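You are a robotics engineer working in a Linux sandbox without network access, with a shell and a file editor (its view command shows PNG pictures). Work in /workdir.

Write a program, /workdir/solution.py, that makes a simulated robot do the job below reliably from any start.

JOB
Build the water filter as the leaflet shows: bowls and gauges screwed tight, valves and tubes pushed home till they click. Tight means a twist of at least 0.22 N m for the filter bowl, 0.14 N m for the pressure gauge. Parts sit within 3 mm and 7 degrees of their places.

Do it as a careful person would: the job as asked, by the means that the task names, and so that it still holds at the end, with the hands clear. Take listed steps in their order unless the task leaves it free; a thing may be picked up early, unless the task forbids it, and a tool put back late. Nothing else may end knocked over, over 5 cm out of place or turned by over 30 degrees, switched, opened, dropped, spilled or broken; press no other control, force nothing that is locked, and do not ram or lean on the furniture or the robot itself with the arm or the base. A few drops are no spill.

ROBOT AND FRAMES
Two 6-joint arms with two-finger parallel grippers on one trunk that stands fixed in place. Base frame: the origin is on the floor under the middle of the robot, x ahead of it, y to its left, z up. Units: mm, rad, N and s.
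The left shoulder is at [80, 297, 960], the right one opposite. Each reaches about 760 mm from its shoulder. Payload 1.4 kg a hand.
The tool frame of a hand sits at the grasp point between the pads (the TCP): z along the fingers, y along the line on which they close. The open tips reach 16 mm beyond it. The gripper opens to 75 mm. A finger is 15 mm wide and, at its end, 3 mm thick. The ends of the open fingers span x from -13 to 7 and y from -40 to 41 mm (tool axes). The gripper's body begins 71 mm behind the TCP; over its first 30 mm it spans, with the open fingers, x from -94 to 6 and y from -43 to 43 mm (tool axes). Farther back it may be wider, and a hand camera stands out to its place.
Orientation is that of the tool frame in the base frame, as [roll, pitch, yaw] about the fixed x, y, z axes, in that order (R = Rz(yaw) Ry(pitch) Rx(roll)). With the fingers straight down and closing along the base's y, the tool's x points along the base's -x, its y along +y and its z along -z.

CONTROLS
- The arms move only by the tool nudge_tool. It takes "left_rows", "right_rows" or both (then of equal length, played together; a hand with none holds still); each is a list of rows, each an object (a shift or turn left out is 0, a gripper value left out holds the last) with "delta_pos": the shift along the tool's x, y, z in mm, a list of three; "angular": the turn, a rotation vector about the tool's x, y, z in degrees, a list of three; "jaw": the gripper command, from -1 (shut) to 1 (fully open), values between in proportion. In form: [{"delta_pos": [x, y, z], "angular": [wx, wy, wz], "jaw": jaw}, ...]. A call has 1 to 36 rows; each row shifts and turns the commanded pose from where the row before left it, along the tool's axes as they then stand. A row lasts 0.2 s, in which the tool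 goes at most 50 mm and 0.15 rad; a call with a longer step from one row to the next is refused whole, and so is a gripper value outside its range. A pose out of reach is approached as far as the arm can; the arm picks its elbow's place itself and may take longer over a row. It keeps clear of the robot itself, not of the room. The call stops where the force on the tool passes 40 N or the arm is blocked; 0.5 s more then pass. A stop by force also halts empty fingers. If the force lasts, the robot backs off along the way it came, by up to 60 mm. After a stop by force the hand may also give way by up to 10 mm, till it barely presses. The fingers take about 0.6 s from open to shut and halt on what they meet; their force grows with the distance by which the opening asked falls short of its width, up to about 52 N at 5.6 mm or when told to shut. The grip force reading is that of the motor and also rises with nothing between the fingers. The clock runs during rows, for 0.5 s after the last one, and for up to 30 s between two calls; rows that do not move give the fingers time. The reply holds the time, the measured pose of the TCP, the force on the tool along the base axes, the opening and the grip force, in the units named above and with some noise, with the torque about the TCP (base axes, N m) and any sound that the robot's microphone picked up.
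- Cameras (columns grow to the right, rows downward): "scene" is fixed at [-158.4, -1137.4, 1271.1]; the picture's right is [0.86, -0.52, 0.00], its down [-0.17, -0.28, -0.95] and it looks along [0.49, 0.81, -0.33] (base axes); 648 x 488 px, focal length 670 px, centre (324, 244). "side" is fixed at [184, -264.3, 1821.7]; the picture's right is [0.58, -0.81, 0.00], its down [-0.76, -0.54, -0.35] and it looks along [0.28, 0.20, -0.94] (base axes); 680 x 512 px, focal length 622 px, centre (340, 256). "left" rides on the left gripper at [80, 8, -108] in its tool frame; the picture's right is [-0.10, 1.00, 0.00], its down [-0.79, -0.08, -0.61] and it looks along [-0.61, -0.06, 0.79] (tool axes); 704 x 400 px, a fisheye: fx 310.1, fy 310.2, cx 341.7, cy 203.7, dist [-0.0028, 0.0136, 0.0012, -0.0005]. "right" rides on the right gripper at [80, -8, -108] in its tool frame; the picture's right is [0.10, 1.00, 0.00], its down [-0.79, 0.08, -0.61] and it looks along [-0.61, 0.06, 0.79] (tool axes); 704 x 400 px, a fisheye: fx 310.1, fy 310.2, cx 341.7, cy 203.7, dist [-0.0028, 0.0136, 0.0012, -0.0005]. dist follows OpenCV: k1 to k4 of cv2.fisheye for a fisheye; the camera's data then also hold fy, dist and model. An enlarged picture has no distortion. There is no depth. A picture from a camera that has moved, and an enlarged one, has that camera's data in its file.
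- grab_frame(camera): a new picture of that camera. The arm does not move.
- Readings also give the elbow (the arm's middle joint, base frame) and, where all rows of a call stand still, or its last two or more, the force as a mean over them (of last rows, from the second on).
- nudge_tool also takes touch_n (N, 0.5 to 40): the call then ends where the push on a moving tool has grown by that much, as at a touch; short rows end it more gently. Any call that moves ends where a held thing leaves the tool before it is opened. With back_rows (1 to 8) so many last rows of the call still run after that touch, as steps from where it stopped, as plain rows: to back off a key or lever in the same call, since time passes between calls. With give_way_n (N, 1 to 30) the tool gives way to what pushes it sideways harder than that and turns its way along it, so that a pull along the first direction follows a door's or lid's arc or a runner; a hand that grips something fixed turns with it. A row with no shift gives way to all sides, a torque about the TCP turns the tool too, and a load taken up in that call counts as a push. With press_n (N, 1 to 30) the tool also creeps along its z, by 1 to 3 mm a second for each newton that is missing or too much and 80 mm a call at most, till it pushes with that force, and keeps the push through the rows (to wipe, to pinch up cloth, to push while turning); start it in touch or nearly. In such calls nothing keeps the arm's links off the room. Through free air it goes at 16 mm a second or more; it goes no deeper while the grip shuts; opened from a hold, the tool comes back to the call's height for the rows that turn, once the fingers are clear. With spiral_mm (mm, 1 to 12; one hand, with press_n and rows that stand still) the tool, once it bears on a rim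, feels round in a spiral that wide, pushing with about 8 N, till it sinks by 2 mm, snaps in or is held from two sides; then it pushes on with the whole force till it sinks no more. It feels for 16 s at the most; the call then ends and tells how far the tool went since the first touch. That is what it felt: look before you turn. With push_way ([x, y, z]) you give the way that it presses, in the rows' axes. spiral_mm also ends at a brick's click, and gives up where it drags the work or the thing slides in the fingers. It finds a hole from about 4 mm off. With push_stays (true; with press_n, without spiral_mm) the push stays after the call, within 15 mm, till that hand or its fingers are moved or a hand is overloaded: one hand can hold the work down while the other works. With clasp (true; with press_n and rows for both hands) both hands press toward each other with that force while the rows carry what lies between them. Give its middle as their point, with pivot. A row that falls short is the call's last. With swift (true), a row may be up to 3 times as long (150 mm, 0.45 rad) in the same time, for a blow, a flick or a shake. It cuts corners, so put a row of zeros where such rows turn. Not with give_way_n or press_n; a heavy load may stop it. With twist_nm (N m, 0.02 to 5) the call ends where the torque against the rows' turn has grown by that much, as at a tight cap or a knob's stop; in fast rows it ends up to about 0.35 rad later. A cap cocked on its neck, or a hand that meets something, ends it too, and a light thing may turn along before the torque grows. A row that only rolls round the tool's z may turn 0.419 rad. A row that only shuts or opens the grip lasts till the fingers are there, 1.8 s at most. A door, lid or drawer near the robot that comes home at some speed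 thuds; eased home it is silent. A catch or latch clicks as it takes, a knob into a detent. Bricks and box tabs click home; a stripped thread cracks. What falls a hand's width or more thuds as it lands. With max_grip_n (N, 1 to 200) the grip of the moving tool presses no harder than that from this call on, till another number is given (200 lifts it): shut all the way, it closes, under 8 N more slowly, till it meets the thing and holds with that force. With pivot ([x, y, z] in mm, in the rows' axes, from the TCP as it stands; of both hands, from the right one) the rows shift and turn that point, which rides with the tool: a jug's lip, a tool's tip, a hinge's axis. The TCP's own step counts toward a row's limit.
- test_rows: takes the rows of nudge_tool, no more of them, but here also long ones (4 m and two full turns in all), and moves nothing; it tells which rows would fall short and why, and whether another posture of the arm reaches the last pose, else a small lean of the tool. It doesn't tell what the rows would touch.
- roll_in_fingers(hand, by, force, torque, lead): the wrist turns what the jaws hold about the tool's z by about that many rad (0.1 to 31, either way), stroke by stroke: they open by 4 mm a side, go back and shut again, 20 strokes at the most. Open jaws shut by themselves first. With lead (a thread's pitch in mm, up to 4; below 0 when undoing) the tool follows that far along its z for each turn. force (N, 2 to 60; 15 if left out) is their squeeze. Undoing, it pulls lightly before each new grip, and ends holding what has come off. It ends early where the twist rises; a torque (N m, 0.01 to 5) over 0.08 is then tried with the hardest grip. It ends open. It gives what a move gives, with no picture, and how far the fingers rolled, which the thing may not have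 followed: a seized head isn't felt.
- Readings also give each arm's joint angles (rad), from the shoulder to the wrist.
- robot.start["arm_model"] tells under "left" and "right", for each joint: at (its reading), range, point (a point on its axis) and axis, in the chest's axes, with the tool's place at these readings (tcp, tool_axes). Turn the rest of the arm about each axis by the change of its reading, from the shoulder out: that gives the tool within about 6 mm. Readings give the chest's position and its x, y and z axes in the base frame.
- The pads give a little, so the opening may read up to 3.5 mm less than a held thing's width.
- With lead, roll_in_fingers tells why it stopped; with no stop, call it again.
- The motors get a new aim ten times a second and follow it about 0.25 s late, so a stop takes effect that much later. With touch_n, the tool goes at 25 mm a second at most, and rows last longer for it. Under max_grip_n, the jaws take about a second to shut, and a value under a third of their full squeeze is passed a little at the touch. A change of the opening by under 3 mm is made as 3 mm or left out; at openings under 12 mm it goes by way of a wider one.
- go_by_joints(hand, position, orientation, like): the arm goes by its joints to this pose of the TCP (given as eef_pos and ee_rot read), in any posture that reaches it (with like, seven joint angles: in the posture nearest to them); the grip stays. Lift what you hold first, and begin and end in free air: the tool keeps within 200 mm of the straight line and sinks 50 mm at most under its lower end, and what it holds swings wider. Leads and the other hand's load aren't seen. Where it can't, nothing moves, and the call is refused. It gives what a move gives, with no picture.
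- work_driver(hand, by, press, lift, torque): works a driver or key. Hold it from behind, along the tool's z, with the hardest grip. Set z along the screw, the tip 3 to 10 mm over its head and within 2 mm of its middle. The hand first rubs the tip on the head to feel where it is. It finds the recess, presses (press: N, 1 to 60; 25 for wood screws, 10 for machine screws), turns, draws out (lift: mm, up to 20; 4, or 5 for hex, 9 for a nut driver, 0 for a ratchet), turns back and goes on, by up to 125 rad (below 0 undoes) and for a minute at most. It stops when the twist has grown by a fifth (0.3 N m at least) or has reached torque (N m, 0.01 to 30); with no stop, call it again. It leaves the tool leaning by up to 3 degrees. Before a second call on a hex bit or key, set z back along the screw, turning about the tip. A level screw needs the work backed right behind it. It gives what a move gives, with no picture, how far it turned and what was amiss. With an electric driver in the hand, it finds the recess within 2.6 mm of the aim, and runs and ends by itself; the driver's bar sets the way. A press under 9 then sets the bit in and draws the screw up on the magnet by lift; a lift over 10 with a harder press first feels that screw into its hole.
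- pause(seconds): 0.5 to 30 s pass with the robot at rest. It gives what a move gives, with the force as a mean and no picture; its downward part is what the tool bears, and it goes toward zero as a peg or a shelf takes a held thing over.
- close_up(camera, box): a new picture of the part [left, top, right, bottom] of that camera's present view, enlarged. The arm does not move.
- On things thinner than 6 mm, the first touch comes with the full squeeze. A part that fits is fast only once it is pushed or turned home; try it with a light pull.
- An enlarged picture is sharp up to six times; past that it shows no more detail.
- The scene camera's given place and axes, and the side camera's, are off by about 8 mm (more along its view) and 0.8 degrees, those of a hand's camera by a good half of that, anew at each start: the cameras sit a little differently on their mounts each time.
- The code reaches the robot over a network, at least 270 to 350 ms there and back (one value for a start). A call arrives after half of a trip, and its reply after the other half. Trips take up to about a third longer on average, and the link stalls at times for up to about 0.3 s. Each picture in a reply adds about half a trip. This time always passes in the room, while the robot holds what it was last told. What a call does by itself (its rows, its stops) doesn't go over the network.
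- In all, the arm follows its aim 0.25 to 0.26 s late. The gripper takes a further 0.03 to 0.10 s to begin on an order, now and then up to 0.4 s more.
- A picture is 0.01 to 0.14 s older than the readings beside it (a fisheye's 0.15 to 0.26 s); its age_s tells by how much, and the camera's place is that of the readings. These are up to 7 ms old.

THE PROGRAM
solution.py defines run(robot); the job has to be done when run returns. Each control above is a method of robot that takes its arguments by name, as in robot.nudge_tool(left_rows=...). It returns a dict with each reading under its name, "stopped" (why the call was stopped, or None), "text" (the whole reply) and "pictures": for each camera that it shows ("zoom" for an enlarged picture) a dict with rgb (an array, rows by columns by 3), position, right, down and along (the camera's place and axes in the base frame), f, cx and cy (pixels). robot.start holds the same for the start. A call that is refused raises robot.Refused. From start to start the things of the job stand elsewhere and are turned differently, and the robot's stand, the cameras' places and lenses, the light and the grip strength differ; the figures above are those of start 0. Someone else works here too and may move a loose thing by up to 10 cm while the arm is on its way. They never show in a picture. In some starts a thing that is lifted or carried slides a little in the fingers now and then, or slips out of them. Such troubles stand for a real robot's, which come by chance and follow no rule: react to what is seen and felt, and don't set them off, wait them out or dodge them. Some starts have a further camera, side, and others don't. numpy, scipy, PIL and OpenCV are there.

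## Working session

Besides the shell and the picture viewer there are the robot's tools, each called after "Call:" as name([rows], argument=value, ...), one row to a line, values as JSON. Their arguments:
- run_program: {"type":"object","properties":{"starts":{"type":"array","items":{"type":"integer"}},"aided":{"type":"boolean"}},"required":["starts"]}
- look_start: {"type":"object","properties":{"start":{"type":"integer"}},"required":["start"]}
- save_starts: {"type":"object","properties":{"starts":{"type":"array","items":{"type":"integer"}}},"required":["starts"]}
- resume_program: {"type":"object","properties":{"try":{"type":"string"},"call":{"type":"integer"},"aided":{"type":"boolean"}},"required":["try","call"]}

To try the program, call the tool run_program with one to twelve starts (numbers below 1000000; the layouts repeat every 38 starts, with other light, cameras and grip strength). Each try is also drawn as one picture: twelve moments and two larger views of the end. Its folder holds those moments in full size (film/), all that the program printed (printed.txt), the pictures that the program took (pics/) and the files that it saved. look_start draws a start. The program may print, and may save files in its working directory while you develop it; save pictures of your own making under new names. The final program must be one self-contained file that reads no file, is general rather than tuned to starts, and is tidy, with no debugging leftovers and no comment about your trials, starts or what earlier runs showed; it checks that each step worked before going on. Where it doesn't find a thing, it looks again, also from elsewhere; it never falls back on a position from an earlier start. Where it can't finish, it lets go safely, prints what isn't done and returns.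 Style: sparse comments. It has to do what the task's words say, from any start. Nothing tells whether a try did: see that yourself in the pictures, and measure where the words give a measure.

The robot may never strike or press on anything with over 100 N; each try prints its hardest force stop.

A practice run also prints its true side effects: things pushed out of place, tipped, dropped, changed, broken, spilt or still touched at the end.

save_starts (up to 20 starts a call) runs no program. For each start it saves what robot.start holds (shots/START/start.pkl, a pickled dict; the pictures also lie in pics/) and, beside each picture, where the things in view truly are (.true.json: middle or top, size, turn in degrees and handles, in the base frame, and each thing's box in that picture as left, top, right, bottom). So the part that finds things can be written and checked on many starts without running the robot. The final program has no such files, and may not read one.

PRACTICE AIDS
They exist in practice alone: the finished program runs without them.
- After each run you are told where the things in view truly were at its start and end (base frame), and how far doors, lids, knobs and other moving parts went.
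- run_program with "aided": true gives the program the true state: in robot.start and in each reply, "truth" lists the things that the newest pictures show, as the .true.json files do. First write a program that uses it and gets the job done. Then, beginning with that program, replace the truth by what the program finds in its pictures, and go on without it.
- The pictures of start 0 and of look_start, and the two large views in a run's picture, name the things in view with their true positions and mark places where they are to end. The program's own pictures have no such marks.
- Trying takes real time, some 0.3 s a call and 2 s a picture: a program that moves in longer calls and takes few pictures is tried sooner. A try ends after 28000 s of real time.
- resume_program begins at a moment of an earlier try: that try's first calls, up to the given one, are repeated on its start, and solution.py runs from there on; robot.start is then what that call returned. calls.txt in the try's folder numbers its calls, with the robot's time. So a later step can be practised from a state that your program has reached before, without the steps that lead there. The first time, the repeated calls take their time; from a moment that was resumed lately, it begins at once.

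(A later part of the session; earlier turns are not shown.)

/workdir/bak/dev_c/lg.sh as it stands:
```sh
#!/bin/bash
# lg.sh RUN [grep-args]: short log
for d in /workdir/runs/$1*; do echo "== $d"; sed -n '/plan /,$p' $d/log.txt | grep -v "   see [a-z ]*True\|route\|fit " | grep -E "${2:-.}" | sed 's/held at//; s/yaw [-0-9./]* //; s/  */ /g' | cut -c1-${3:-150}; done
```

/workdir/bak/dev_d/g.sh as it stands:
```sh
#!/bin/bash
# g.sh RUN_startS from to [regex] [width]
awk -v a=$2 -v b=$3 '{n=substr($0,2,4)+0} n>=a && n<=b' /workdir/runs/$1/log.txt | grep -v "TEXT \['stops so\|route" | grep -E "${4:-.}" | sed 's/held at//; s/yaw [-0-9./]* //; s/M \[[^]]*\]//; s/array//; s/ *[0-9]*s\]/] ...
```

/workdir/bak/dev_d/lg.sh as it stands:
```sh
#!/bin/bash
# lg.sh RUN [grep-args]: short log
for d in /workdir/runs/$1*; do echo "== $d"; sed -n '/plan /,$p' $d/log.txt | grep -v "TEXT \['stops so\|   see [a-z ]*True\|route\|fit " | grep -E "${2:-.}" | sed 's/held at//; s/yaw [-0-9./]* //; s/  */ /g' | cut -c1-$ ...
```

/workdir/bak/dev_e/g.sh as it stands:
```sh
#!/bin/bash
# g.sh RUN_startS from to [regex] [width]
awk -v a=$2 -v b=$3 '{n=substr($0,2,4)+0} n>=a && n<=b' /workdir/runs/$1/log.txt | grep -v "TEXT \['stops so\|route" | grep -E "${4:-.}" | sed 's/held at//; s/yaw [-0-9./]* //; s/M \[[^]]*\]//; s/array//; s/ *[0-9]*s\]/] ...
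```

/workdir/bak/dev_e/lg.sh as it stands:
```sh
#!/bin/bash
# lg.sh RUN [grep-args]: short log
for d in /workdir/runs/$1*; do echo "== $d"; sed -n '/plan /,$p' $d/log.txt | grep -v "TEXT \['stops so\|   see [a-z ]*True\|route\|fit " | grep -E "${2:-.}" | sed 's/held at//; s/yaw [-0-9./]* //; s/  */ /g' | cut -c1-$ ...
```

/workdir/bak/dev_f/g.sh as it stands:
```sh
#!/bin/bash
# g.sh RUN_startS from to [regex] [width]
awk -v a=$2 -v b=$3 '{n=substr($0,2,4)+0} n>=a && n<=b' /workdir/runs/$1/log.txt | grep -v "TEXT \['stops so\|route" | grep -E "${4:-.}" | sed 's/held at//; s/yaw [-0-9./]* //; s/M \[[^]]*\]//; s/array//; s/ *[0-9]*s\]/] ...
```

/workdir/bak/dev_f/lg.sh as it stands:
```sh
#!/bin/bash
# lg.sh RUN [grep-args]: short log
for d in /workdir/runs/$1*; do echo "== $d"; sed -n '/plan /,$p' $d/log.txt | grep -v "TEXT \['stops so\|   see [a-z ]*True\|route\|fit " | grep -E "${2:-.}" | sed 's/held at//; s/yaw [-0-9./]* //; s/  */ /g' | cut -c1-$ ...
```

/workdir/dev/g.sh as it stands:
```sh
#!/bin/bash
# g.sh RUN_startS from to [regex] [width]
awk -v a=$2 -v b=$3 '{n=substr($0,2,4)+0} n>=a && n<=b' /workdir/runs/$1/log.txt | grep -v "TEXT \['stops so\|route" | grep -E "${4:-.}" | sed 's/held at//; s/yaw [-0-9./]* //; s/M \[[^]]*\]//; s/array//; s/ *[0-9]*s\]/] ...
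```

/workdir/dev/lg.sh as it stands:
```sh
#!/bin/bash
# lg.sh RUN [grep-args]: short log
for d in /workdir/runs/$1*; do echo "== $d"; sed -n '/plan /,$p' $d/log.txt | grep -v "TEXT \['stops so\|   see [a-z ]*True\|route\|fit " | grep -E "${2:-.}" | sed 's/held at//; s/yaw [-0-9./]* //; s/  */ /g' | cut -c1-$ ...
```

Call:
run_program(starts=[14,16,17,18,21], aided=true)

```text
start 14: the program ran to its end; ended at 493 s after 218 calls; force stops 0; side effects: none; picture: runs/064_start14/film.png
truly, at the start (base frame, mm): bowl gasket middle [365.0, 73.0, 755.0], turned -90.0 degrees; sediment cartridge middle [313.0, 473.0, 782.0], turned 153.0 degrees; bowl gasket middle [365.0, -15.0, 755.0], turned -90.0 degrees; carbon cartridge middle [417.0, 217.0, 782.0], turned 124.0 degrees; bowl gasket middle [365.0, -103.0, 755.0], turned -90.0 degrees; polishing cartridge middle [301.0, 361.0, 782.0], turned 94.0 degrees; filter bowl middle [396.0, -239.0, 767.0], turned -13.0 degrees; filter bowl middle [288.0, -244.0, 767.0], turned 104.0 degrees; filter bowl middle [487.0, -476.0, 767.0], turned 67.0 degrees; pressure gauge middle [574.0, 342.0, 757.0], turned 65.0 degrees; inlet valve middle [505.0, 237.0, 751.0], turned 43.0 degrees; inlet tube middle [442.0, -380.0, 781.0], turned -90.0 degrees; pressure gauge middle [342.0, 284.0, 757.0], turned -121.0 degrees; outlet valve middle [704.0, -327.0, 751.0], turned -30.0 degrees; outlet tube middle [498.0, -380.0, 781.0], turned -90.0 degrees
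truly, at the end (base frame, mm): bowl gasket middle [365.0, 73.0, 755.0], turned -90.0 degrees; sediment cartridge middle [313.0, 473.0, 782.0], turned 153.0 degrees; bowl gasket middle [365.0, -15.0, 755.0], turned -90.0 degrees; carbon cartridge middle [417.0, 217.0, 782.0], turned 124.0 degrees; bowl gasket middle [365.0, -103.0, 755.0], turned -90.0 degrees; polishing cartridge middle [301.0, 361.0, 782.0], turned 94.0 degrees; filter bowl middle [396.0, -239.0, 767.0], turned -13.0 degrees; filter bowl middle [288.0, -244.0, 767.0], turned 104.0 degrees; filter bowl middle [487.0, -476.0, 767.0], turned 67.0 degrees; pressure gauge middle [574.0, 342.0, 757.0], turned 65.0 degrees; inlet valve middle [478.0, 133.0, 798.0], turned -90.0 degrees; inlet tube middle [442.0, -380.0, 781.0], turned -90.0 degrees; pressure gauge middle [342.0, 284.0, 757.0], turned -121.0 degrees; outlet valve middle [478.0, -163.0, 798.0], turned -89.0 degrees; outlet tube middle [498.0, -380.0, 781.0], turned -90.0 degrees
The water filter is built.

start 16: the program ran to its end; ended at 593 s after 246 calls; force stops 0; side effects: none; picture: runs/064_start16/film.png
truly, at the start (base frame, mm): bowl gasket middle [465.0, 23.0, 755.0], turned -90.0 degrees; sediment cartridge middle [420.0, 276.0, 782.0], turned 48.0 degrees; bowl gasket middle [465.0, -65.0, 755.0], turned -90.0 degrees; carbon cartridge middle [578.0, 177.0, 782.0], turned -56.0 degrees; bowl gasket middle [465.0, -153.0, 755.0], turned -90.0 degrees; polishing cartridge middle [511.0, 125.0, 782.0], turned -78.0 degrees; filter bowl middle [458.0, -315.0, 767.0], turned 91.0 degrees; filter bowl middle [796.0, -370.0, 767.0], turned -174.0 degrees; filter bowl middle [588.0, -345.0, 767.0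], turned -75.0 degrees; pressure gauge middle [526.0, 285.0, 757.0], turned 42.0 degrees; inlet valve middle [683.0, 262.0, 751.0], turned 161.0 degrees; inlet tube middle [542.0, -430.0, 781.0], turned -90.0 degrees; pressure gauge middle [550.0, 377.0, 757.0], turned 37.0 degrees; outlet valve middle [543.0, -545.0, 751.0], turned 111.0 degrees; outlet tube middle [598.0, -430.0, 781.0], turned -90.0 degrees
truly, at the end (base frame, mm): bowl gasket middle [465.0, 23.0, 755.0], turned -90.0 degrees; sediment cartridge middle [420.0, 276.0, 782.0], turned 48.0 degrees; bowl gasket middle [465.0, -65.0, 755.0], turned -90.0 degrees; carbon cartridge middle [578.0, 177.0, 782.0], turned -56.0 degrees; bowl gasket middle [465.0, -153.0, 755.0], turned -90.0 degrees; polishing cartridge middle [511.0, 125.0, 782.0], turned -78.0 degrees; filter bowl middle [458.0, -315.0, 767.0], turned 91.0 degrees; filter bowl middle [796.0, -370.0, 767.0], turned -174.0 degrees; filter bowl middle [588.0, -345.0, 767.0], turned -75.0 degrees; pressure gauge middle [526.0, 285.0, 757.0], turned 42.0 degrees; inlet valve middle [578.0, 83.0, 798.0], turned -90.0 degrees; inlet tube middle [542.0, -430.0, 781.0], turned -90.0 degrees; pressure gauge middle [550.0, 377.0, 757.0], turned 37.0 degrees; outlet valve middle [578.0, -213.0, 798.0], turned -90.0 degrees; outlet tube middle [598.0, -430.0, 781.0], turned -90.0 degrees
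The water filter is built.

start 17: the program ran to its end; ended at 540 s after 228 calls; force stops 0; side effects: none; picture: runs/064_start17/film.png
truly, at the start (base frame, mm): bowl gasket middle [415.0, 173.0, 755.0], turned -90.0 degrees; sediment cartridge middle [350.0, 199.0, 782.0], turned -153.0 degrees; bowl gasket middle [415.0, 85.0, 755.0], turned -90.0 degrees; carbon cartridge middle [441.0, 407.0, 782.0], turned -7.0 degrees; bowl gasket middle [415.0, -3.0, 755.0], turned -90.0 degrees; polishing cartridge middle [451.0, 536.0, 782.0], turned 9.0 degrees; filter bowl middle [448.0, -179.0, 767.0], turned -115.0 degrees; filter bowl middle [690.0, -281.0, 767.0], turned -134.0 degrees; filter bowl middle [449.0, -373.0, 767.0], turned -104.0 degrees; pressure gauge middle [420.0, 253.0, 757.0], turned -96.0 degrees; inlet valve middle [391.0, 347.0, 751.0], turned 55.0 degrees; inlet tube middle [492.0, -280.0, 781.0], turned -90.0 degrees; pressure gauge middle [576.0, 345.0, 757.0], turned 32.0 degrees; outlet valve middle [678.0, -166.0, 751.0], turned 121.0 degrees; outlet tube middle [548.0, -280.0, 781.0], turned -90.0 degrees
truly, at the end (base frame, mm): bowl gasket middle [415.0, 173.0, 755.0], turned -90.0 degrees; sediment cartridge middle [350.0, 199.0, 782.0], turned -153.0 degrees; bowl gasket middle [415.0, 85.0, 755.0], turned -90.0 degrees; carbon cartridge middle [441.0, 407.0, 782.0], turned -7.0 degrees; bowl gasket middle [415.0, -3.0, 755.0], turned -90.0 degrees; polishing cartridge middle [451.0, 536.0, 782.0], turned 9.0 degrees; filter bowl middle [448.0, -179.0, 767.0], turned -115.0 degrees; filter bowl middle [690.0, -281.0, 767.0], turned -134.0 degrees; filter bowl middle [449.0, -373.0, 767.0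], turned -104.0 degrees; pressure gauge middle [420.0, 253.0, 757.0], turned -96.0 degrees; inlet valve middle [528.0, 233.0, 798.0], turned -90.0 degrees; inlet tube middle [492.0, -280.0, 781.0], turned -90.0 degrees; pressure gauge middle [576.0, 345.0, 757.0], turned 32.0 degrees; outlet valve middle [528.0, -63.0, 798.0], turned -91.0 degrees; outlet tube middle [548.0, -280.0, 781.0], turned -90.0 degrees
The water filter is built.

start 18: the program ran to its end; ended at 562 s after 233 calls; force stops 0; side effects: none; picture: runs/064_start18/film.png
truly, at the start (base frame, mm): bowl gasket middle [365.0, 23.0, 755.0], turned -90.0 degrees; sediment cartridge middle [404.0, 427.0, 782.0], turned 1.0 degrees; bowl gasket middle [365.0, -65.0, 755.0], turned -90.0 degrees; carbon cartridge middle [530.0, 311.0, 782.0], turned 99.0 degrees; bowl gasket middle [365.0, -153.0, 755.0], turned -90.0 degrees; polishing cartridge middle [563.0, 171.0, 782.0], turned -173.0 degrees; filter bowl middle [351.0, -403.0, 767.0], turned -174.0 degrees; filter bowl middle [414.0, -483.0, 767.0], turned 136.0 degrees; filter bowl middle [469.0, -324.0, 767.0], turned -180.0 degrees; pressure gauge middle [479.0, 165.0, 757.0], turned -174.0 degrees; inlet valve middle [645.0, 257.0, 751.0], turned 140.0 degrees; inlet tube middle [442.0, -430.0, 781.0], turned -90.0 degrees; pressure gauge middle [348.0, 217.0, 757.0], turned 133.0 degrees; outlet valve middle [315.0, -474.0, 751.0], turned -94.0 degrees; outlet tube middle [498.0, -430.0, 781.0], turned -90.0 degrees
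truly, at the end (base frame, mm): bowl gasket middle [365.0, 23.0, 755.0], turned -90.0 degrees; sediment cartridge middle [404.0, 427.0, 782.0], turned 1.0 degrees; bowl gasket middle [365.0, -65.0, 755.0], turned -90.0 degrees; carbon cartridge middle [530.0, 311.0, 782.0], turned 99.0 degrees; bowl gasket middle [365.0, -153.0, 755.0], turned -90.0 degrees; polishing cartridge middle [563.0, 171.0, 782.0], turned -173.0 degrees; filter bowl middle [354.0, -406.0, 767.0], turned -94.0 degrees; filter bowl middle [395.0, -502.0, 767.0], turned -136.0 degrees; filter bowl middle [469.0, -324.0, 767.0], turned -180.0 degrees; pressure gauge middle [479.0, 165.0, 757.0], turned -174.0 degrees; inlet valve middle [478.0, 83.0, 798.0], turned -90.0 degrees; inlet tube middle [442.0, -430.0, 781.0], turned -90.0 degrees; pressure gauge middle [348.0, 217.0, 757.0], turned 133.0 degrees; outlet valve middle [478.0, -213.0, 798.0], turned -89.0 degrees; outlet tube middle [498.0, -430.0, 781.0], turned -90.0 degrees
The water filter is built.

start 21: the program ran to its end; ended at 575 s after 247 calls; force stops 0; side effects: none; picture: runs/064_start21/film.png
truly, at the start (base frame, mm): bowl gasket middle [415.0, 73.0, 755.0], turned -90.0 degrees; sediment cartridge middle [533.0, 183.0, 782.0], turned -37.0 degrees; bowl gasket middle [415.0, -15.0, 755.0], turned -90.0 degrees; carbon cartridge middle [436.0, 445.0, 782.0], turned -26.0 degrees; bowl gasket middle [415.0, -103.0, 755.0], turned -90.0 degrees; polishing cartridge middle [693.0, 283.0, 782.0], turned -91.0 degrees; filter bowl middle [606.0, -441.0, 767.0], turned 155.0 degrees; filter bowl middle [440.0, -262.0, 767.0], turned 114.0 degrees; filter bowl middle [566.0, -277.0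, 767.0], turned -128.0 degrees; pressure gauge middle [397.0, 370.0, 757.0], turned -134.0 degrees; inlet valve middle [387.0, 253.0, 751.0], turned 168.0 degrees; inlet tube middle [492.0, -380.0, 781.0], turned -90.0 degrees; pressure gauge middle [599.0, 285.0, 757.0], turned 34.0 degrees; outlet valve middle [748.0, -281.0, 751.0], turned 157.0 degrees; outlet tube middle [548.0, -380.0, 781.0], turned -90.0 degrees
truly, at the end (base frame, mm): bowl gasket middle [415.0, 73.0, 755.0], turned -90.0 degrees; sediment cartridge middle [533.0, 183.0, 782.0], turned -37.0 degrees; bowl gasket middle [415.0, -15.0, 755.0], turned -90.0 degrees; carbon cartridge middle [436.0, 445.0, 782.0], turned -26.0 degrees; bowl gasket middle [415.0, -103.0, 755.0], turned -90.0 degrees; polishing cartridge middle [693.0, 283.0, 782.0], turned -91.0 degrees; filter bowl middle [606.0, -441.0, 767.0], turned 155.0 degrees; filter bowl middle [440.0, -262.0, 767.0], turned 114.0 degrees; filter bowl middle [565.0, -278.0, 767.0], turned -128.0 degrees; pressure gauge middle [397.0, 370.0, 757.0], turned -134.0 degrees; inlet valve middle [528.0, 133.0, 798.0], turned -90.0 degrees; inlet tube middle [492.0, -380.0, 781.0], turned -90.0 degrees; pressure gauge middle [599.0, 285.0, 757.0], turned 34.0 degrees; outlet valve middle [528.0, -163.0, 798.0], turned -90.0 degrees; outlet tube middle [548.0, -380.0, 781.0], turned -90.0 degrees
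The water filter is built.
```

```bash
cd /workdir; bash dev/lg.sh 064 "plan|pinch|drag|NUDGED|TROUBLE|STOP|check|grip F" 140
```

```text
== /workdir/runs/064_start14
[ 59 127s] plan inlet valve at [ -8. 255. 9.] c10.0 left h8 t110 120 rest [-40. 296. 13.] 0 7.3s
[ 62 144s] plan inlet valve at [ -8. 254. 8.] c11.2 left h8 t110 120 rest [-40. 296. 13.] 0 9.3s
[ 71 157s] grip F [-5.2 0.6 1.5] M [-0.04 0.03 -0.04] gap 24.8 grip 54.9
[ 81 182s] plan inlet valve at [-46. 320. 9.] c5.3 left h42 t55 120 rest [ 20. 270. 0.] 1 2.5s
[ 83 188s] plan inlet valve at [-47. 320. 9.] c5.4 left h42 t55 120 rest [ 20. 270. 0.] 1 1.7s
[ 91 198s] grip F [-4.9 -1.4 3. ] M [ 0.08 -0.01 -0.08] gap 25.0 grip 53.5
[ 101 221s] plan inlet valve at [ 26. 272. 24.] c2.5 left h38 t0 45 seat 0.4s
[ 103 225s] plan inlet valve at [ 27. 273. 24.] c2.6 left h38 t0 45 seat 0.5s
[ 111 235s] grip F [ 5.3 -2.6 4.7] M [0. 0.11 0.04] gap 25.0 grip 54.5
[ 130 286s] check inlet valve True [0. 0. 0. 0. 0. 0.] TRUE [-37. 148. 58.] tilt 0 want [-32.7 148. 58. ]
[ 133 308s] pinch outlet valve right gap 68 tilt 50 incl 4 el 0.93 in part [ 18. -10. 25.] y [ 0.04 -0.05 -1. ] 13s
[ 139 320s] drag [[-73.0, -50.0, 4.0], [-73.0, -50.0, 3.0]]
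[ 141 322s] grip F [-1.3 0.1 2.2] M [ 0.01 0. -0.04] gap 47.3 grip 26.5
[ 150 340s] plan outlet valve at [ 122. -363. 9.] c14.8 right h42 t90 135 rest [-118. -459. 13.] 0 3.3s
[ 152 349s] plan outlet valve at [ 124. -364. 9.] c15.4 right h42 t90 135 rest [-118. -459. 13.] 0 4.3s
[ 159 361s] grip F [-5.3 1.2 2.5] M [0.04 0. 0. ] gap 24.1 grip 54.0
[ 169 388s] plan outlet valve at [-123. -486. 9.] c5.8 right h42 t55 120 rest [ -20. -280. 0.] 1 2.7s
[ 171 394s] plan outlet valve at [-123. -485. 9.] c5.8 right h42 t55 120 rest [ -20. -280. 0.] 1 2.3s
[ 179 406s] grip F [-0.5 0.1 1.2] M [0. 0.06 0.03] gap 24.8 grip 54.1
[ 189 430s] plan outlet valve at [ -18. -272. 24.] c2.6 right h38 t10 15 seat 0.6s
[ 191 437s] plan outlet valve at [ -18. -272. 24.] c2.6 right h38 t10 15 seat 0.8s
[ 199 451s] grip F [-6.3 1.8 1.9] M [-0.05 -0.03 -0.04] gap 24.8 grip 54.1
[ 216 504s] check outlet valve True [0. 0. 0. 0. 0. 0.] TRUE [ -37. -148. 58.] tilt 0 want [ -32.7 -148. 58. ]
== /workdir/runs/064_start16
[ 97 234s] plan inlet valve at [-34. 366. 9.] c14.6 left h8 t110 120 rest [-130. 396. 13.] 0 1.7s
[ 99 241s] plan inlet valve at [-35. 366. 9.] c22.1 left h8 t110 120 rest [-130. 396. 13.] 0 3.7s
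[ 107 253s] grip F [ 1.8 -0.5 3.8] M [0.1 0.06 0.02] gap 25.0 grip 56.9
[ 117 273s] plan inlet valve at [-138. 421. 9.] c7.1 left h42 t60 120 rest [-140. 270. 0.] 1 0.8s
[ 119 276s] plan inlet valve at [-141. 422. 9.] c6.8 left h42 t60 120 rest [-140. 270. 0.] 1 0.9s
[ 127 285s] grip F [-5.8 -2.9 2.1] M [-0.01 -0.03 0. ] gap 25.0 grip 56.5
[ 138 310s] plan inlet valve at [-137. 278. 24.] c3.5 left h38 t30 0 seat 0.6s
[ 140 316s] plan inlet valve at [-136. 276. 24.] c3.5 left h38 t30 0 seat 0.6s
[ 148 327s] grip F [-3.9 0.8 3.4] M [-0.04 0.04 -0.03] gap 25.0 grip 57.3
[ 167 374s] check inlet valve True [0. 0. 0. 0. 0. 0.] TRUE [-37. 148. 58.] tilt 0 want [-32.7 148. 58. ]
[ 167 378s] plan outlet valve at [ -74. -477. 9.] c12.4 right h8 t130 120 rest [-220. -4. 13.] 0 4.7s
[ 170 391s] plan outlet valve at [ -72. -478. 9.] c12.4 right h8 t130 120 rest [-220. -4. 13.] 0 4.2s
[ 179 404s] grip F [ 0. -1.6 1.6] M [ 0.02 -0.02 0.09] gap 25.1 grip 57.2
[ 189 434s] plan outlet valve at [-229. 23. 9.] c7.2 left h42 t-40 300 rest [-220. -30. 0.] 1 2.9s
[ 192 447s] plan outlet valve at [-229. 20. 9.] c7.2 left h42 t-40 300 rest [-220. -30. 0.] 1 3.3s
[ 201 463s] grip F [-2.9 2.5 3.5] M [-0.01 0.05 -0.04] gap 25.3 grip 57.1
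[ 212 489s] plan outlet valve at [-214. -41. 24.] c3.3 right h42 t25 345 seat 0.9s
[ 215 497s] plan outlet valve at [-212. -37. 25.] c3.3 right h42 t25 0 seat 0.6s
[ 223 509s] grip F [ 1.8 -0.7 2. ] M [0.04 0.02 0.1 ] gap 25.0 grip 57.0
[ 244 565s] check outlet valve True [0. 0. 0. 0. 0. 0.] TRUE [ -37. -148. 58.] tilt 0 want [ -32.7 -148. 58. ]
== /workdir/runs/064_start17
[ 60 125s] plan inlet valve at [-171. 266. 9.] c10.6 left h8 t110 120 rest [-220. 296. 13.] 0 5.9s
[ 63 139s] plan inlet valve at [-171. 264. 9.] c10.6 left h8 t110 120 rest [-220. 296. 13.] 0 7.1s
[ 72 153s] grip F [-3.3 -0.4 2.8] M [ 0.04 -0.03 -0.02] gap 24.8 grip 59.5
[ 81 176s] plan inlet valve at [-228. 322. 9.] c5.7 left h42 t60 120 rest [-60. 270. 0.] 1 1.9s
[ 83 182s] plan inlet valve at [-227. 321. 9.] c5.7 left h42 t60 120 rest [-60. 270. 0.] 1 2.5s
[ 92 193s] grip F [-2.6 -2. 2.5] M [ 0.08 0.01 -0.04] gap 24.9 grip 59.3
[ 103 225s] plan inlet valve at [-59. 276. 24.] c2.6 left h38 t10 15 seat 0.4s
[ 105 231s] plan inlet valve at [-57. 275. 24.] c2.6 left h38 t10 15 seat 0.7s
[ 114 245s] grip F [-6.2 -0.5 1.7] M [ 0.03 -0.04 -0.03] gap 24.6 grip 59.2
[ 131 289s] check inlet valve True [0. 0. 0. 0. 0. 0.] TRUE [-37. 148. 58.] tilt 0 want [-32.7 148. 58. ]
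[ 134 319s] pinch outlet valve right gap 50 tilt 47 incl 2 el 0.95 in part [ 3. -12. 39.] y [-0.84 -0.53 0.09] 22s
[ 141 338s] drag [[-66.0, 13.0, 4.0], [-66.0, 13.0, 3.0]]
[ 142 340s] NUDGED outlet valve [ 113. -251. 11.] by [-2. 4. 4.] tilt 87
[ 143 341s] grip F [-10.3 -1.7 1.7] M [ 0.02 -0.11 0.02] gap 25.1 grip 22.5
[ 144 343s] NUDGED outlet valve [ 111. -247. 15.] by [-3. 0. -4.] tilt 90
[ 148 349s] NUDGED outlet valve [ 44. -235. 16.] by [-2. 0. -5.] tilt 90
[ 152 359s] plan outlet valve at [ 41. -231. 9.] c11.7 right h8 t110 120 rest [-220. -456. 13.] 0 3.9s
[ 154 366s] plan outlet valve at [ 41. -232. 9.] c11.6 right h8 t110 120 rest [-220. -456. 13.] 0 2.4s
[ 161 375s] grip F [2. 1.2 3.8] M [-0.06 0.07 0.03] gap 24.8 grip 58.7
[ 171 402s] plan outlet valve at [-215. -481. 9.] c6.0 right h42 t55 120 rest [ -20. -280. 0.] 1 2.1s
[ 173 407s] plan outlet valve at [-215. -479. 9.] c6.0 right h42 t55 120 rest [ -20. -280. 0.] 1 1.4s
[ 181 418s] grip F [-1.1 1.4 2.3] M [0.02 0.07 0.02] gap 24.8 grip 58.8
[ 193 453s] plan outlet valve at [ -19. -272. 24.] c3.0 right h38 t20 30 seat 0.5s
[ 195 459s] plan outlet valve at [ -18. -271. 25.] c3.0 right h38 t20 30 seat 0.4s
[ 207 478s] grip F [5. 2.1 4.4] M [ 0.05 -0.07 -0.03] gap 24.9 grip 59.2
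[ 226 524s] check outlet valve True [0. 0. 0. 0. 0. 0.] TRUE [ -37. -148. 58.] tilt 0 want [ -32.7 -148. 58. ]
== /workdir/runs/064_start18
[ 81 192s] plan inlet valve at [109. 438. 8.] c20.4 left h8 t130 120 rest [-220. -114. 13.] 0 6.9s
[ 83 205s] plan inlet valve at [109. 439. 8.] c19.8 left h8 t130 120 rest [-220. -114. 13.] 0 7.6s
[ 91 219s] grip F [-4.2 0.6 2.3] M [0.01 0.02 0.02] gap 24.8 grip 59.8
[ 103 252s] plan inlet valve at [-212. -144. 9.] c5.6 right h42 t55 120 rest [-60. 320. 0.] 1 1.5s
[ 106 260s] plan inlet valve at [-212. -141. 9.] c5.6 right h42 t55 120 rest [-60. 320. 0.] 1 1.1s
[ 114 271s] grip F [-0.2 -0.6 1.2] M [-0.09 0.04 0.05] gap 24.8 grip 59.1
[ 124 294s] plan inlet valve at [-63. 331. 24.] c2.8 left h42 t15 0 seat 0.4s
[ 127 302s] plan inlet valve at [-65. 330. 24.] c2.8 left h42 t15 0 seat 1.1s
[ 135 312s] grip F [ 3.7 -0.5 2.7] M [-0.04 0.07 -0.09] gap 24.8 grip 59.3
[ 153 354s] check inlet valve True [0. 0. 0. 0. 0. 0.] TRUE [-37. 148. 58.] tilt 0 want [-32.7 148. 58. ]
[ 153 361s] plan outlet valve at [-202. -413. 10.] c15.7 right h42 t-90 315 rest [-118. -201. 13.] 0 7.4s
[ 156 376s] plan outlet valve at [-202. -413. 10.] c16.0 right h42 t-90 315 rest [-118. -201. 13.] 0 6.6s
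[ 162 387s] NUDGED filter bowl [-164. -338. 27.] by [ 1. -4. 0.] tilt 91
[ 162 387s] NUDGED filter bowl [-101. -418. 27.] by [-19. -19. 0.] tilt 91
[ 163 389s] NUDGED filter bowl [-163. -342. 27.] by [ 0. -5. 0.] tilt 91
[ 164 392s] NUDGED filter bowl [-163. -347. 27.] by [2. 7. 0.] tilt 91
[ 165 394s] NUDGED filter bowl [-161. -340. 27.] by [ 0. -3. 0.] tilt 91
[ 166 396s] NUDGED filter bowl [-161. -343. 27.] by [0. 2. 0.] tilt 91
[ 169 400s] grip F [1.9 0.3 4.4] M [ 0.06 -0.03 0.01] gap 24.5 grip 59.9
[ 179 430s] plan outlet valve at [-137. -183. 9.] c5.7 right h42 t-50 300 rest [-180. -480. 0.] 1 1.9s
[ 181 438s] plan outlet valve at [-137. -184. 9.] c5.7 right h42 t-50 300 rest [-180. -480. 0.] 1 2.4s
[ 189 451s] grip F [-1.5 -0.4 3.5] M [-0.01 0.05 0.03] gap 24.8 grip 59.6
[ 202 489s] plan outlet valve at [-179. -470. 24.] c2.5 right h38 t0 315 seat 0.5s
[ 204 493s] plan outlet valve at [-179. -470. 24.] c2.5 right h38 t0 315 seat 0.4s
[ 206 497s] plan outlet valve at [-177. -467. 24.] c2.5 right h38 t0 315 seat 0.4s
[ 214 507s] grip F [ 2.2 -3.6 4.5] M [0.11 0.07 0.02] gap 24.8 grip 60.1
[ 217 522s] NUDGED outlet valve [ -39. -257. 106.] by [ 8. 16. 2.] tilt 4
[ 231 557s] check outlet valve True [0. 0. 0. 0. 0. 0.] TRUE [ -37. -148. 58.] tilt 0 want [ -32.7 -148. 58. ]
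== /workdir/runs/064_start21
[ 62 132s] plan inlet valve at [-183. 271. 9.] c10.2 left h8 t250 300 rest [-118. 241. 13.] 0 4.1s
[ 65 141s] plan inlet valve at [-185. 270. 9.] c10.2 left h8 t250 300 rest [-118. 241. 13.] 0 2.4s
[ 73 153s] grip F [-0.2 -0.5 3.5] M [-0.07 0. 0.04] gap 25.0 grip 53.1
[ 84 178s] plan inlet valve at [-125. 214. 9.] c5.9 left h42 t-45 300 rest [-100. 270. 0.] 1 1.1s
[ 86 182s] plan inlet valve at [-124. 216. 9.] c5.9 left h42 t-45 300 rest [-100. 270. 0.] 1 1.1s
[ 94 192s] grip F [-0.9 -1.7 1.5] M [-0.07 -0.01 0.09] gap 25.0 grip 53.2
[ 104 216s] plan inlet valve at [-104. 277. 24.] c3.0 left h42 t20 30 seat 0.8s
[ 106 220s] plan inlet valve at [-108. 277. 24.] c3.0 left h38 t20 15 seat 0.5s
[ 114 230s] grip F [ 1.3 -0.5 0.6] M [-0.02 -0.02 -0.03] gap 24.6 grip 53.3
[ 131 269s] check inlet valve True [0. 0. 0. 0. 0. 0.] TRUE [-37. 148. 58.] tilt 0 want [-32.7 148. 58. ]
[ 134 297s] pinch outlet valve right gap 39 tilt 32 incl 30 el 0.68 in part [ 1. -14. -3.] y [ 1. 0. -0.06] 18s
[ 142 318s] drag [[-21.0, -15.0, 4.0], [-21.0, -15.0, 3.0]]
[ 144 321s] grip F [ 1.4 -1.4 1.8] M [0.04 0.06 0.05] gap 25.0 grip 21.2
[ 145 322s] NUDGED outlet valve [ 183. -266. 11.] by [0. 2. 1.] tilt 90
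[ 146 325s] NUDGED outlet valve [ 183. -264. 12.] by [-21. -10. -1.] tilt 90
[ 147 326s] NUDGED outlet valve [ 162. -274. 11.] by [ 1. -6. 3.] tilt 90
[ 148 327s] NUDGED outlet valve [ 163. -280. 14.] by [-2. -1. -1.] tilt 90
[ 149 328s] NUDGED outlet valve [ 161. -281. 13.] by [-1. 0. -2.] tilt 90
[ 155 360s] pinch outlet valve right gap 39 tilt 48 incl -21 el 0.82 in part [ 2. -13. 38.] y [-0.96 -0.15 0.23] 17s
[ 161 376s] drag [[-110.0, 63.0, 4.0], [-110.0, 63.0, 3.0]]
[ 162 377s] NUDGED outlet valve [ 160. -281. 11.] by [ 2. -2. 0.] tilt 90
[ 163 378s] grip F [ 1.8 -1.1 2.5] M [0.03 0.07 0.05] gap 25.3 grip 20.6
[ 166 386s] NUDGED outlet valve [ 50. -220. 12.] by [2. 0. 2.] tilt 90
[ 168 388s] NUDGED outlet valve [ 52. -220. 14.] by [-2. 0. -3.] tilt 90
[ 172 398s] plan outlet valve at [ 48. -220. 9.] c15.0 right h8 t110 120 rest [-220. -356. 13.] 0 2.1s
[ 174 403s] plan outlet valve at [ 48. -219. 9.] c15.0 right h8 t110 120 rest [-220. -356. 13.] 0 1.9s
[ 185 420s] grip F [-11.7 -0.7 1.4] M [-0.01 -0.04 0.02] gap 25.3 grip 52.9
[ 197 457s] plan outlet valve at [-216. -382. 9.] c5.8 right h42 t55 120 rest [-180. -430. 0.] 1 0.8s
[ 199 461s] plan outlet valve at [-216. -380. 9.] c5.8 right h42 t55 120 rest [-180. -430. 0.] 1 0.8s
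[ 207 472s] grip F [-2. 1.3 1.9] M [-0.01 0.03 0.04] gap 25.0 grip 53.8
[ 217 494s] plan outlet valve at [-177. -422. 24.] c2.6 right h38 t10 0 seat 0.4s
[ 219 498s] plan outlet valve at [-178. -421. 24.] c2.6 right h38 t10 0 seat 0.4s
[ 227 509s] grip F [-4. 2.3 4.3] M [-0.1 -0.02 -0.05] gap 25.0 grip 52.8
[ 245 551s] check outlet valve True [0. 0. 0. 0. 0. 0.] TRUE [ -37. -148. 58.] tilt 0 want [ -32.7 -148. 58. ]
```

```bash
cd /workdir; grep -h "entered" runs/063_start*/log.txt | awk '{k=$(NF-2); a[k]=a[k]" "$(NF-1)} END{for(k in a) print k":"a[k]}'; grep -n "does not go in" runs/063_start1[29]/log.txt; n=$(grep "does not go in" runs/063_start12/log.txt | awk '{print substr($0,2,4)+0}'); bash dev/g.sh 063_start12 $((n-85)) $((n+75)) "see_held|peck|plan|entered|TROUBLE" 125 | sed 's/F \[.*//' | head -90
```

```text
gauge: 8 6 6 6 7 6 11 6 6 7 6 9 6 6 31 6 6 6 23
cartridge: 6 6 6 6 6 6 6 7 8 16 6 8 16 6 7 6 5 7 6 7 6 6 6 7 5 6 9 6 6 7
gasket: 9 8 8 8 27 9 15 8 11 9 17 35 11 11 9 48 8 8 8 8 8 8 11 8 14 8 9 8 8 7
tube: 6 6 6 6 8 6 6 6
bowl: 9 18 9 18 8 8 9 9 8 9 10 11 9 10 9 10 10 9 10 10 9 10 9 8 10 9 18 11 11 9
valve: 6 7 6 6 6 7 7 6 6 8 7 6 7 6
runs/063_start12/log.txt:410:[ 902  2121s] TROUBLE Trouble the gauge does not go in
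runs/063_start19/log.txt:457:[ 986  2187s] TROUBLE Trouble the gauge does not go in
[ 818] plan gauge at [-134. 220. 16.] c2.8 right h26 t35 45 seat 0.9s
[ 821] plan gauge at [-131. 219. 16.] c2.8 right h26 t35 45 seat 0.9s
[ 835] see_held 0.6881028938906752 [-134.9 216.8 24.1] lean [0.9 0.7] err [-1.6 1. 2.1] tilt 1.1/1
[ 835] see_held 0.6463022508038585 [-134.9 216.8 24.1] lean [0.9 0.7] err [-1.6 1. 2.1] tilt 1.1/1
[ 838] see_held 0.4768211920529801 [ 30.9 -145.3 54.7] lean [-0.6 -3.7] err [-0.2 4.6 -1.3] tilt 3.8/1
[ 838] see_held 0.0 [ 30.9 -145.3 54.7] lean [-0.6 -3.7] err [-0.2 4.6 -1.3] tilt 3.8/1
[ 840] see_held 0.43656716417910446 [ 30.6 -148.9 46.5] lean [-0.7 0.2] err [-0.6 3.2 -1.5] tilt 0.7/4
[ 841] peck [-0.7 1. 5.2 0.4 0.2 -0.1] el 1.15 
[ 842] peck [ 1.4 0.5 5.2 0.5 0.1 -0.5] el 1.14 
[ 843] peck [ 0.9 -1.6 5.2 0.4 0.1 -0.5] el 1.14 
[ 844] peck [ 0.6 -0.4 5.5 0.5 0.2 -0.8] el 1.14 
[ 845] peck [ 0.9 -1.6 5.1 0.5 0.2 -0.7] el 1.15 
[ 846] peck [ 0.3 -0.9 5.5 0.2 0.1 -0.7] el 1.14 
[ 847] peck [ 0.4 -0.6 5.3 0.3 0.2 -0.7] el 1.16 
[ 848] peck [ 0.3 -0.1 5.2 0.3 0.1 -0.5] el 1.14 
[ 850] see_held 0.4306569343065693 [ 30.4 -147.8 39.3] lean [ 0.2 -0.5] err [-0.5 3.1 -1.7] tilt 0.5/4
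[ 853] see_held 0.45422535211267606 [ 27.9 -145.1 53.3] lean [ 0.7 -0.4] err [ 0.1 4.7 -1.7] tilt 0.8/4
[ 853] see_held 0.0 [ 27.9 -145.1 53.3] lean [ 0.7 -0.4] err [ 0.1 4.7 -1.7] tilt 0.8/4
[ 855] see_held 0.4868913857677903 [ 30.7 -146. 50.7] lean [-0.3 -0.5] err [-0.4 4.9 -2.3] tilt 0.5/4
[ 856] peck [ 0.9 2.9 5. 1.1 -0.1 -0.1] el 1.15 
[ 857] peck [-0.2 -1. 4.9 -0.1 -0.1 -0.1] el 1.16 
[ 858] peck [ 1.2 -0.6 5. 0.2 -0.4 0.1] el 1.15 
[ 859] peck [ 0.6 2.2 4.9 0.6 -0.1 -0.3] el 1.15 
[ 860] peck [ 0.9 -3.5 5. -0. 0. -0.2] el 1.16 
[ 861] peck [ 0.9 0.2 4.7 0.2 0.1 -0.2] el 1.12 
[ 862] peck [ 1.1 -1.1 4.8 0. -0. -0.3] el 1.16 
[ 863] peck [ 2.2 -1.3 4.9 -0.1 0. -0.1] el 1.11 
[ 865] see_held 0.47058823529411764 [ 35.3 -148.3 39. ] lean [-0.1 0. ] err [-0.7 5.7 -3. ] tilt 0.1/5
[ 868] see_held 0.4626334519572954 [ 27.4 -149.4 52.3] lean [0.9 0.2] err [-0.3 5.7 -3.7] tilt 0.9/5
[ 868] see_held 0.46619217081850534 [ 27.4 -149.4 52.3] lean [0.9 0.2] err [-0.3 5.7 -3.7] tilt 0.9/5
[ 869] see_held 0.5205992509363296 [ 27.5 -149.4 52.6] lean [0.9 0.1] err [-0.2 5.7 -3.4] tilt 0.9/5
[ 870] peck [ 2.3 0.6 5.5 0.3 -0.6 0. ] el 1.16 
[ 871] peck [ 2.1 0.9 5.2 0.3 -0.6 0. ] el 1.16 
[ 872] peck [ 0. 0.2 5.2 0.4 -0.3 0.3] el 1.17 
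[ 873] peck [ 1.6 2.5 5.3 0.6 -0.5 0.1] el 1.15 
[ 874] peck [ 1.7 0.5 5. 0.4 -0.4 0.1] el 1.17 
[ 875] peck [ 1.3 0.4 5.3 0.4 -0.7 0.1] el 1.15 
[ 876] peck [ 2.4 2.1 5.3 0.7 -0.5 0. ] el 1.16 
[ 877] peck [ 3.8 -0.7 5.4 0.2 -0.9 0.1] el 1.15 
[ 879] see_held 0.4344569288389513 [ 34.4 -147.6 39.8] lean [-1. -0.2] err [ 0.1 5.3 -3.2] tilt 1.1/5
[ 882] see_held 0.4574468085106383 [ 29.7 -147.5 55.6] lean [-0.3 -0.1] err [ 0.6 5.4 -2.4] tilt 0.3/5
[ 882] see_held 0.4645390070921986 [ 29.7 -147.5 55.6] lean [-0.3 -0.1] err [ 0.6 5.4 -2.4] tilt 0.3/5
[ 884] see_held 0.46037735849056605 [ 31.4 -147.8 51.4] lean [-0.5 -0. ] err [ 0.3 5.2 -2.6] tilt 0.5/5
[ 885] peck [ 0.8 0.7 4.6 0.2 0.1 -0.3] el 1.14 
[ 887] see_held 0.40671641791044777 [ 30.4 -147.4 38.5] lean [ 0. -0.4] err [-0.6 5.5 -3.5] tilt 0.4/4
[ 890] see_held 0.45390070921985815 [ 27.9 -148.7 54.7] lean [0.4 0.1] err [ 0. 5.3 -1.3] tilt 0.4/5
[ 890] see_held 0.46099290780141844 [ 27.9 -148.7 54.7] lean [0.4 0.1] err [ 0. 5.3 -1.3] tilt 0.4/5
[ 892] see_held 0.48880597014925375 [ 31.7 -147.7 50.6] lean [-0.7 0.2] err [-0.5 5.4 -3.4] tilt 0.7/5
[ 893] peck [ 2.2 0.8 5.3 -0.1 -0.4 0.3] el 1.14 
[ 894] peck [ 0.6 -0.1 5. -0.1 -0.3 0.6] el 1.16 
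[ 895] peck [ 0.8 1.5 5. -0.2 0. 0. ] el 1.13 
[ 896] peck [ 0.6 -0.7 4.7 0.2 -0.2 0.3] el 1.18 
[ 897] peck [ 2. -0.4 5. 0.4 -0.2 0.1] el 1.11 
[ 898] peck [ 1.4 -1.2 5. 0.1 0.1 -0.1] el 1.15 
[ 899] peck [ 1.5 -1.7 4.7 0.1 0.3 -0.4] el 1.12 
[ 901] see_held 0.46863468634686345 [ 34.5 -146.9 38.9] lean [ 0.1 -0.2] err [-0.4 5. -3.1] tilt 0.2/4
[ 902] TROUBLE Trouble the gauge does not go in
[ 909] see_held 0.6098360655737705 [-138.3 214.7 34.5] lean [1.9 3. ] err [0.2 1.6 0.5] tilt 3.5/5
[ 909] see_held 0.6274509803921569 [-138.4 214.4 34.6] lean [1.7 3.2] err [0.1 1.3 0.6] tilt 3.7/5
[ 916] plan gauge at [-133. 220. 16.] c3.1 right h26 t50 45 seat 0.9s
[ 918] plan gauge at [-134. 218. 16.] c3.1 right h26 t50 45 seat 1.3s
[ 931] see_held 0.6178571428571429 [-134.8 215.7 23.1] lean [0. 0.3] err [ 0.2 -0.2 0.1] tilt 0.3/1
[ 931] see_held 0.5022026431718062 [-134.5 217. 22.6] lean [3.3 1.5] err [ 1.5 1.5 -0.4] tilt 3.6/1
[ 935] see_held 0.6435185185185185 [ 30. -150.9 57.4] lean [-0.3 0.8] err [ 0.9 0.4 -0.6] tilt 0.9/2
[ 935] see_held 0.6481481481481481 [ 30. -150.9 57.4] lean [-0.3 0.8] err [ 0.9 0.4 -0.6] tilt 0.9/2
[ 937] see_held 0.6871508379888268 [ 27. -148. 45.9] lean [0.3 0. ] err [ 1. 1. -0.1] tilt 0.3/1
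[ 938] peck [-0.3 1.2 1. 0.5 0.1 -0.1] el 1.81 
[ 940] see_held 0.6410256410256411 [ 29.4 -148. 34.3] lean [ 0.1 -0.5] err [ 0.4 -0.1 -0.7] tilt 0.5/0
[ 940] entered gauge 6 calls
```

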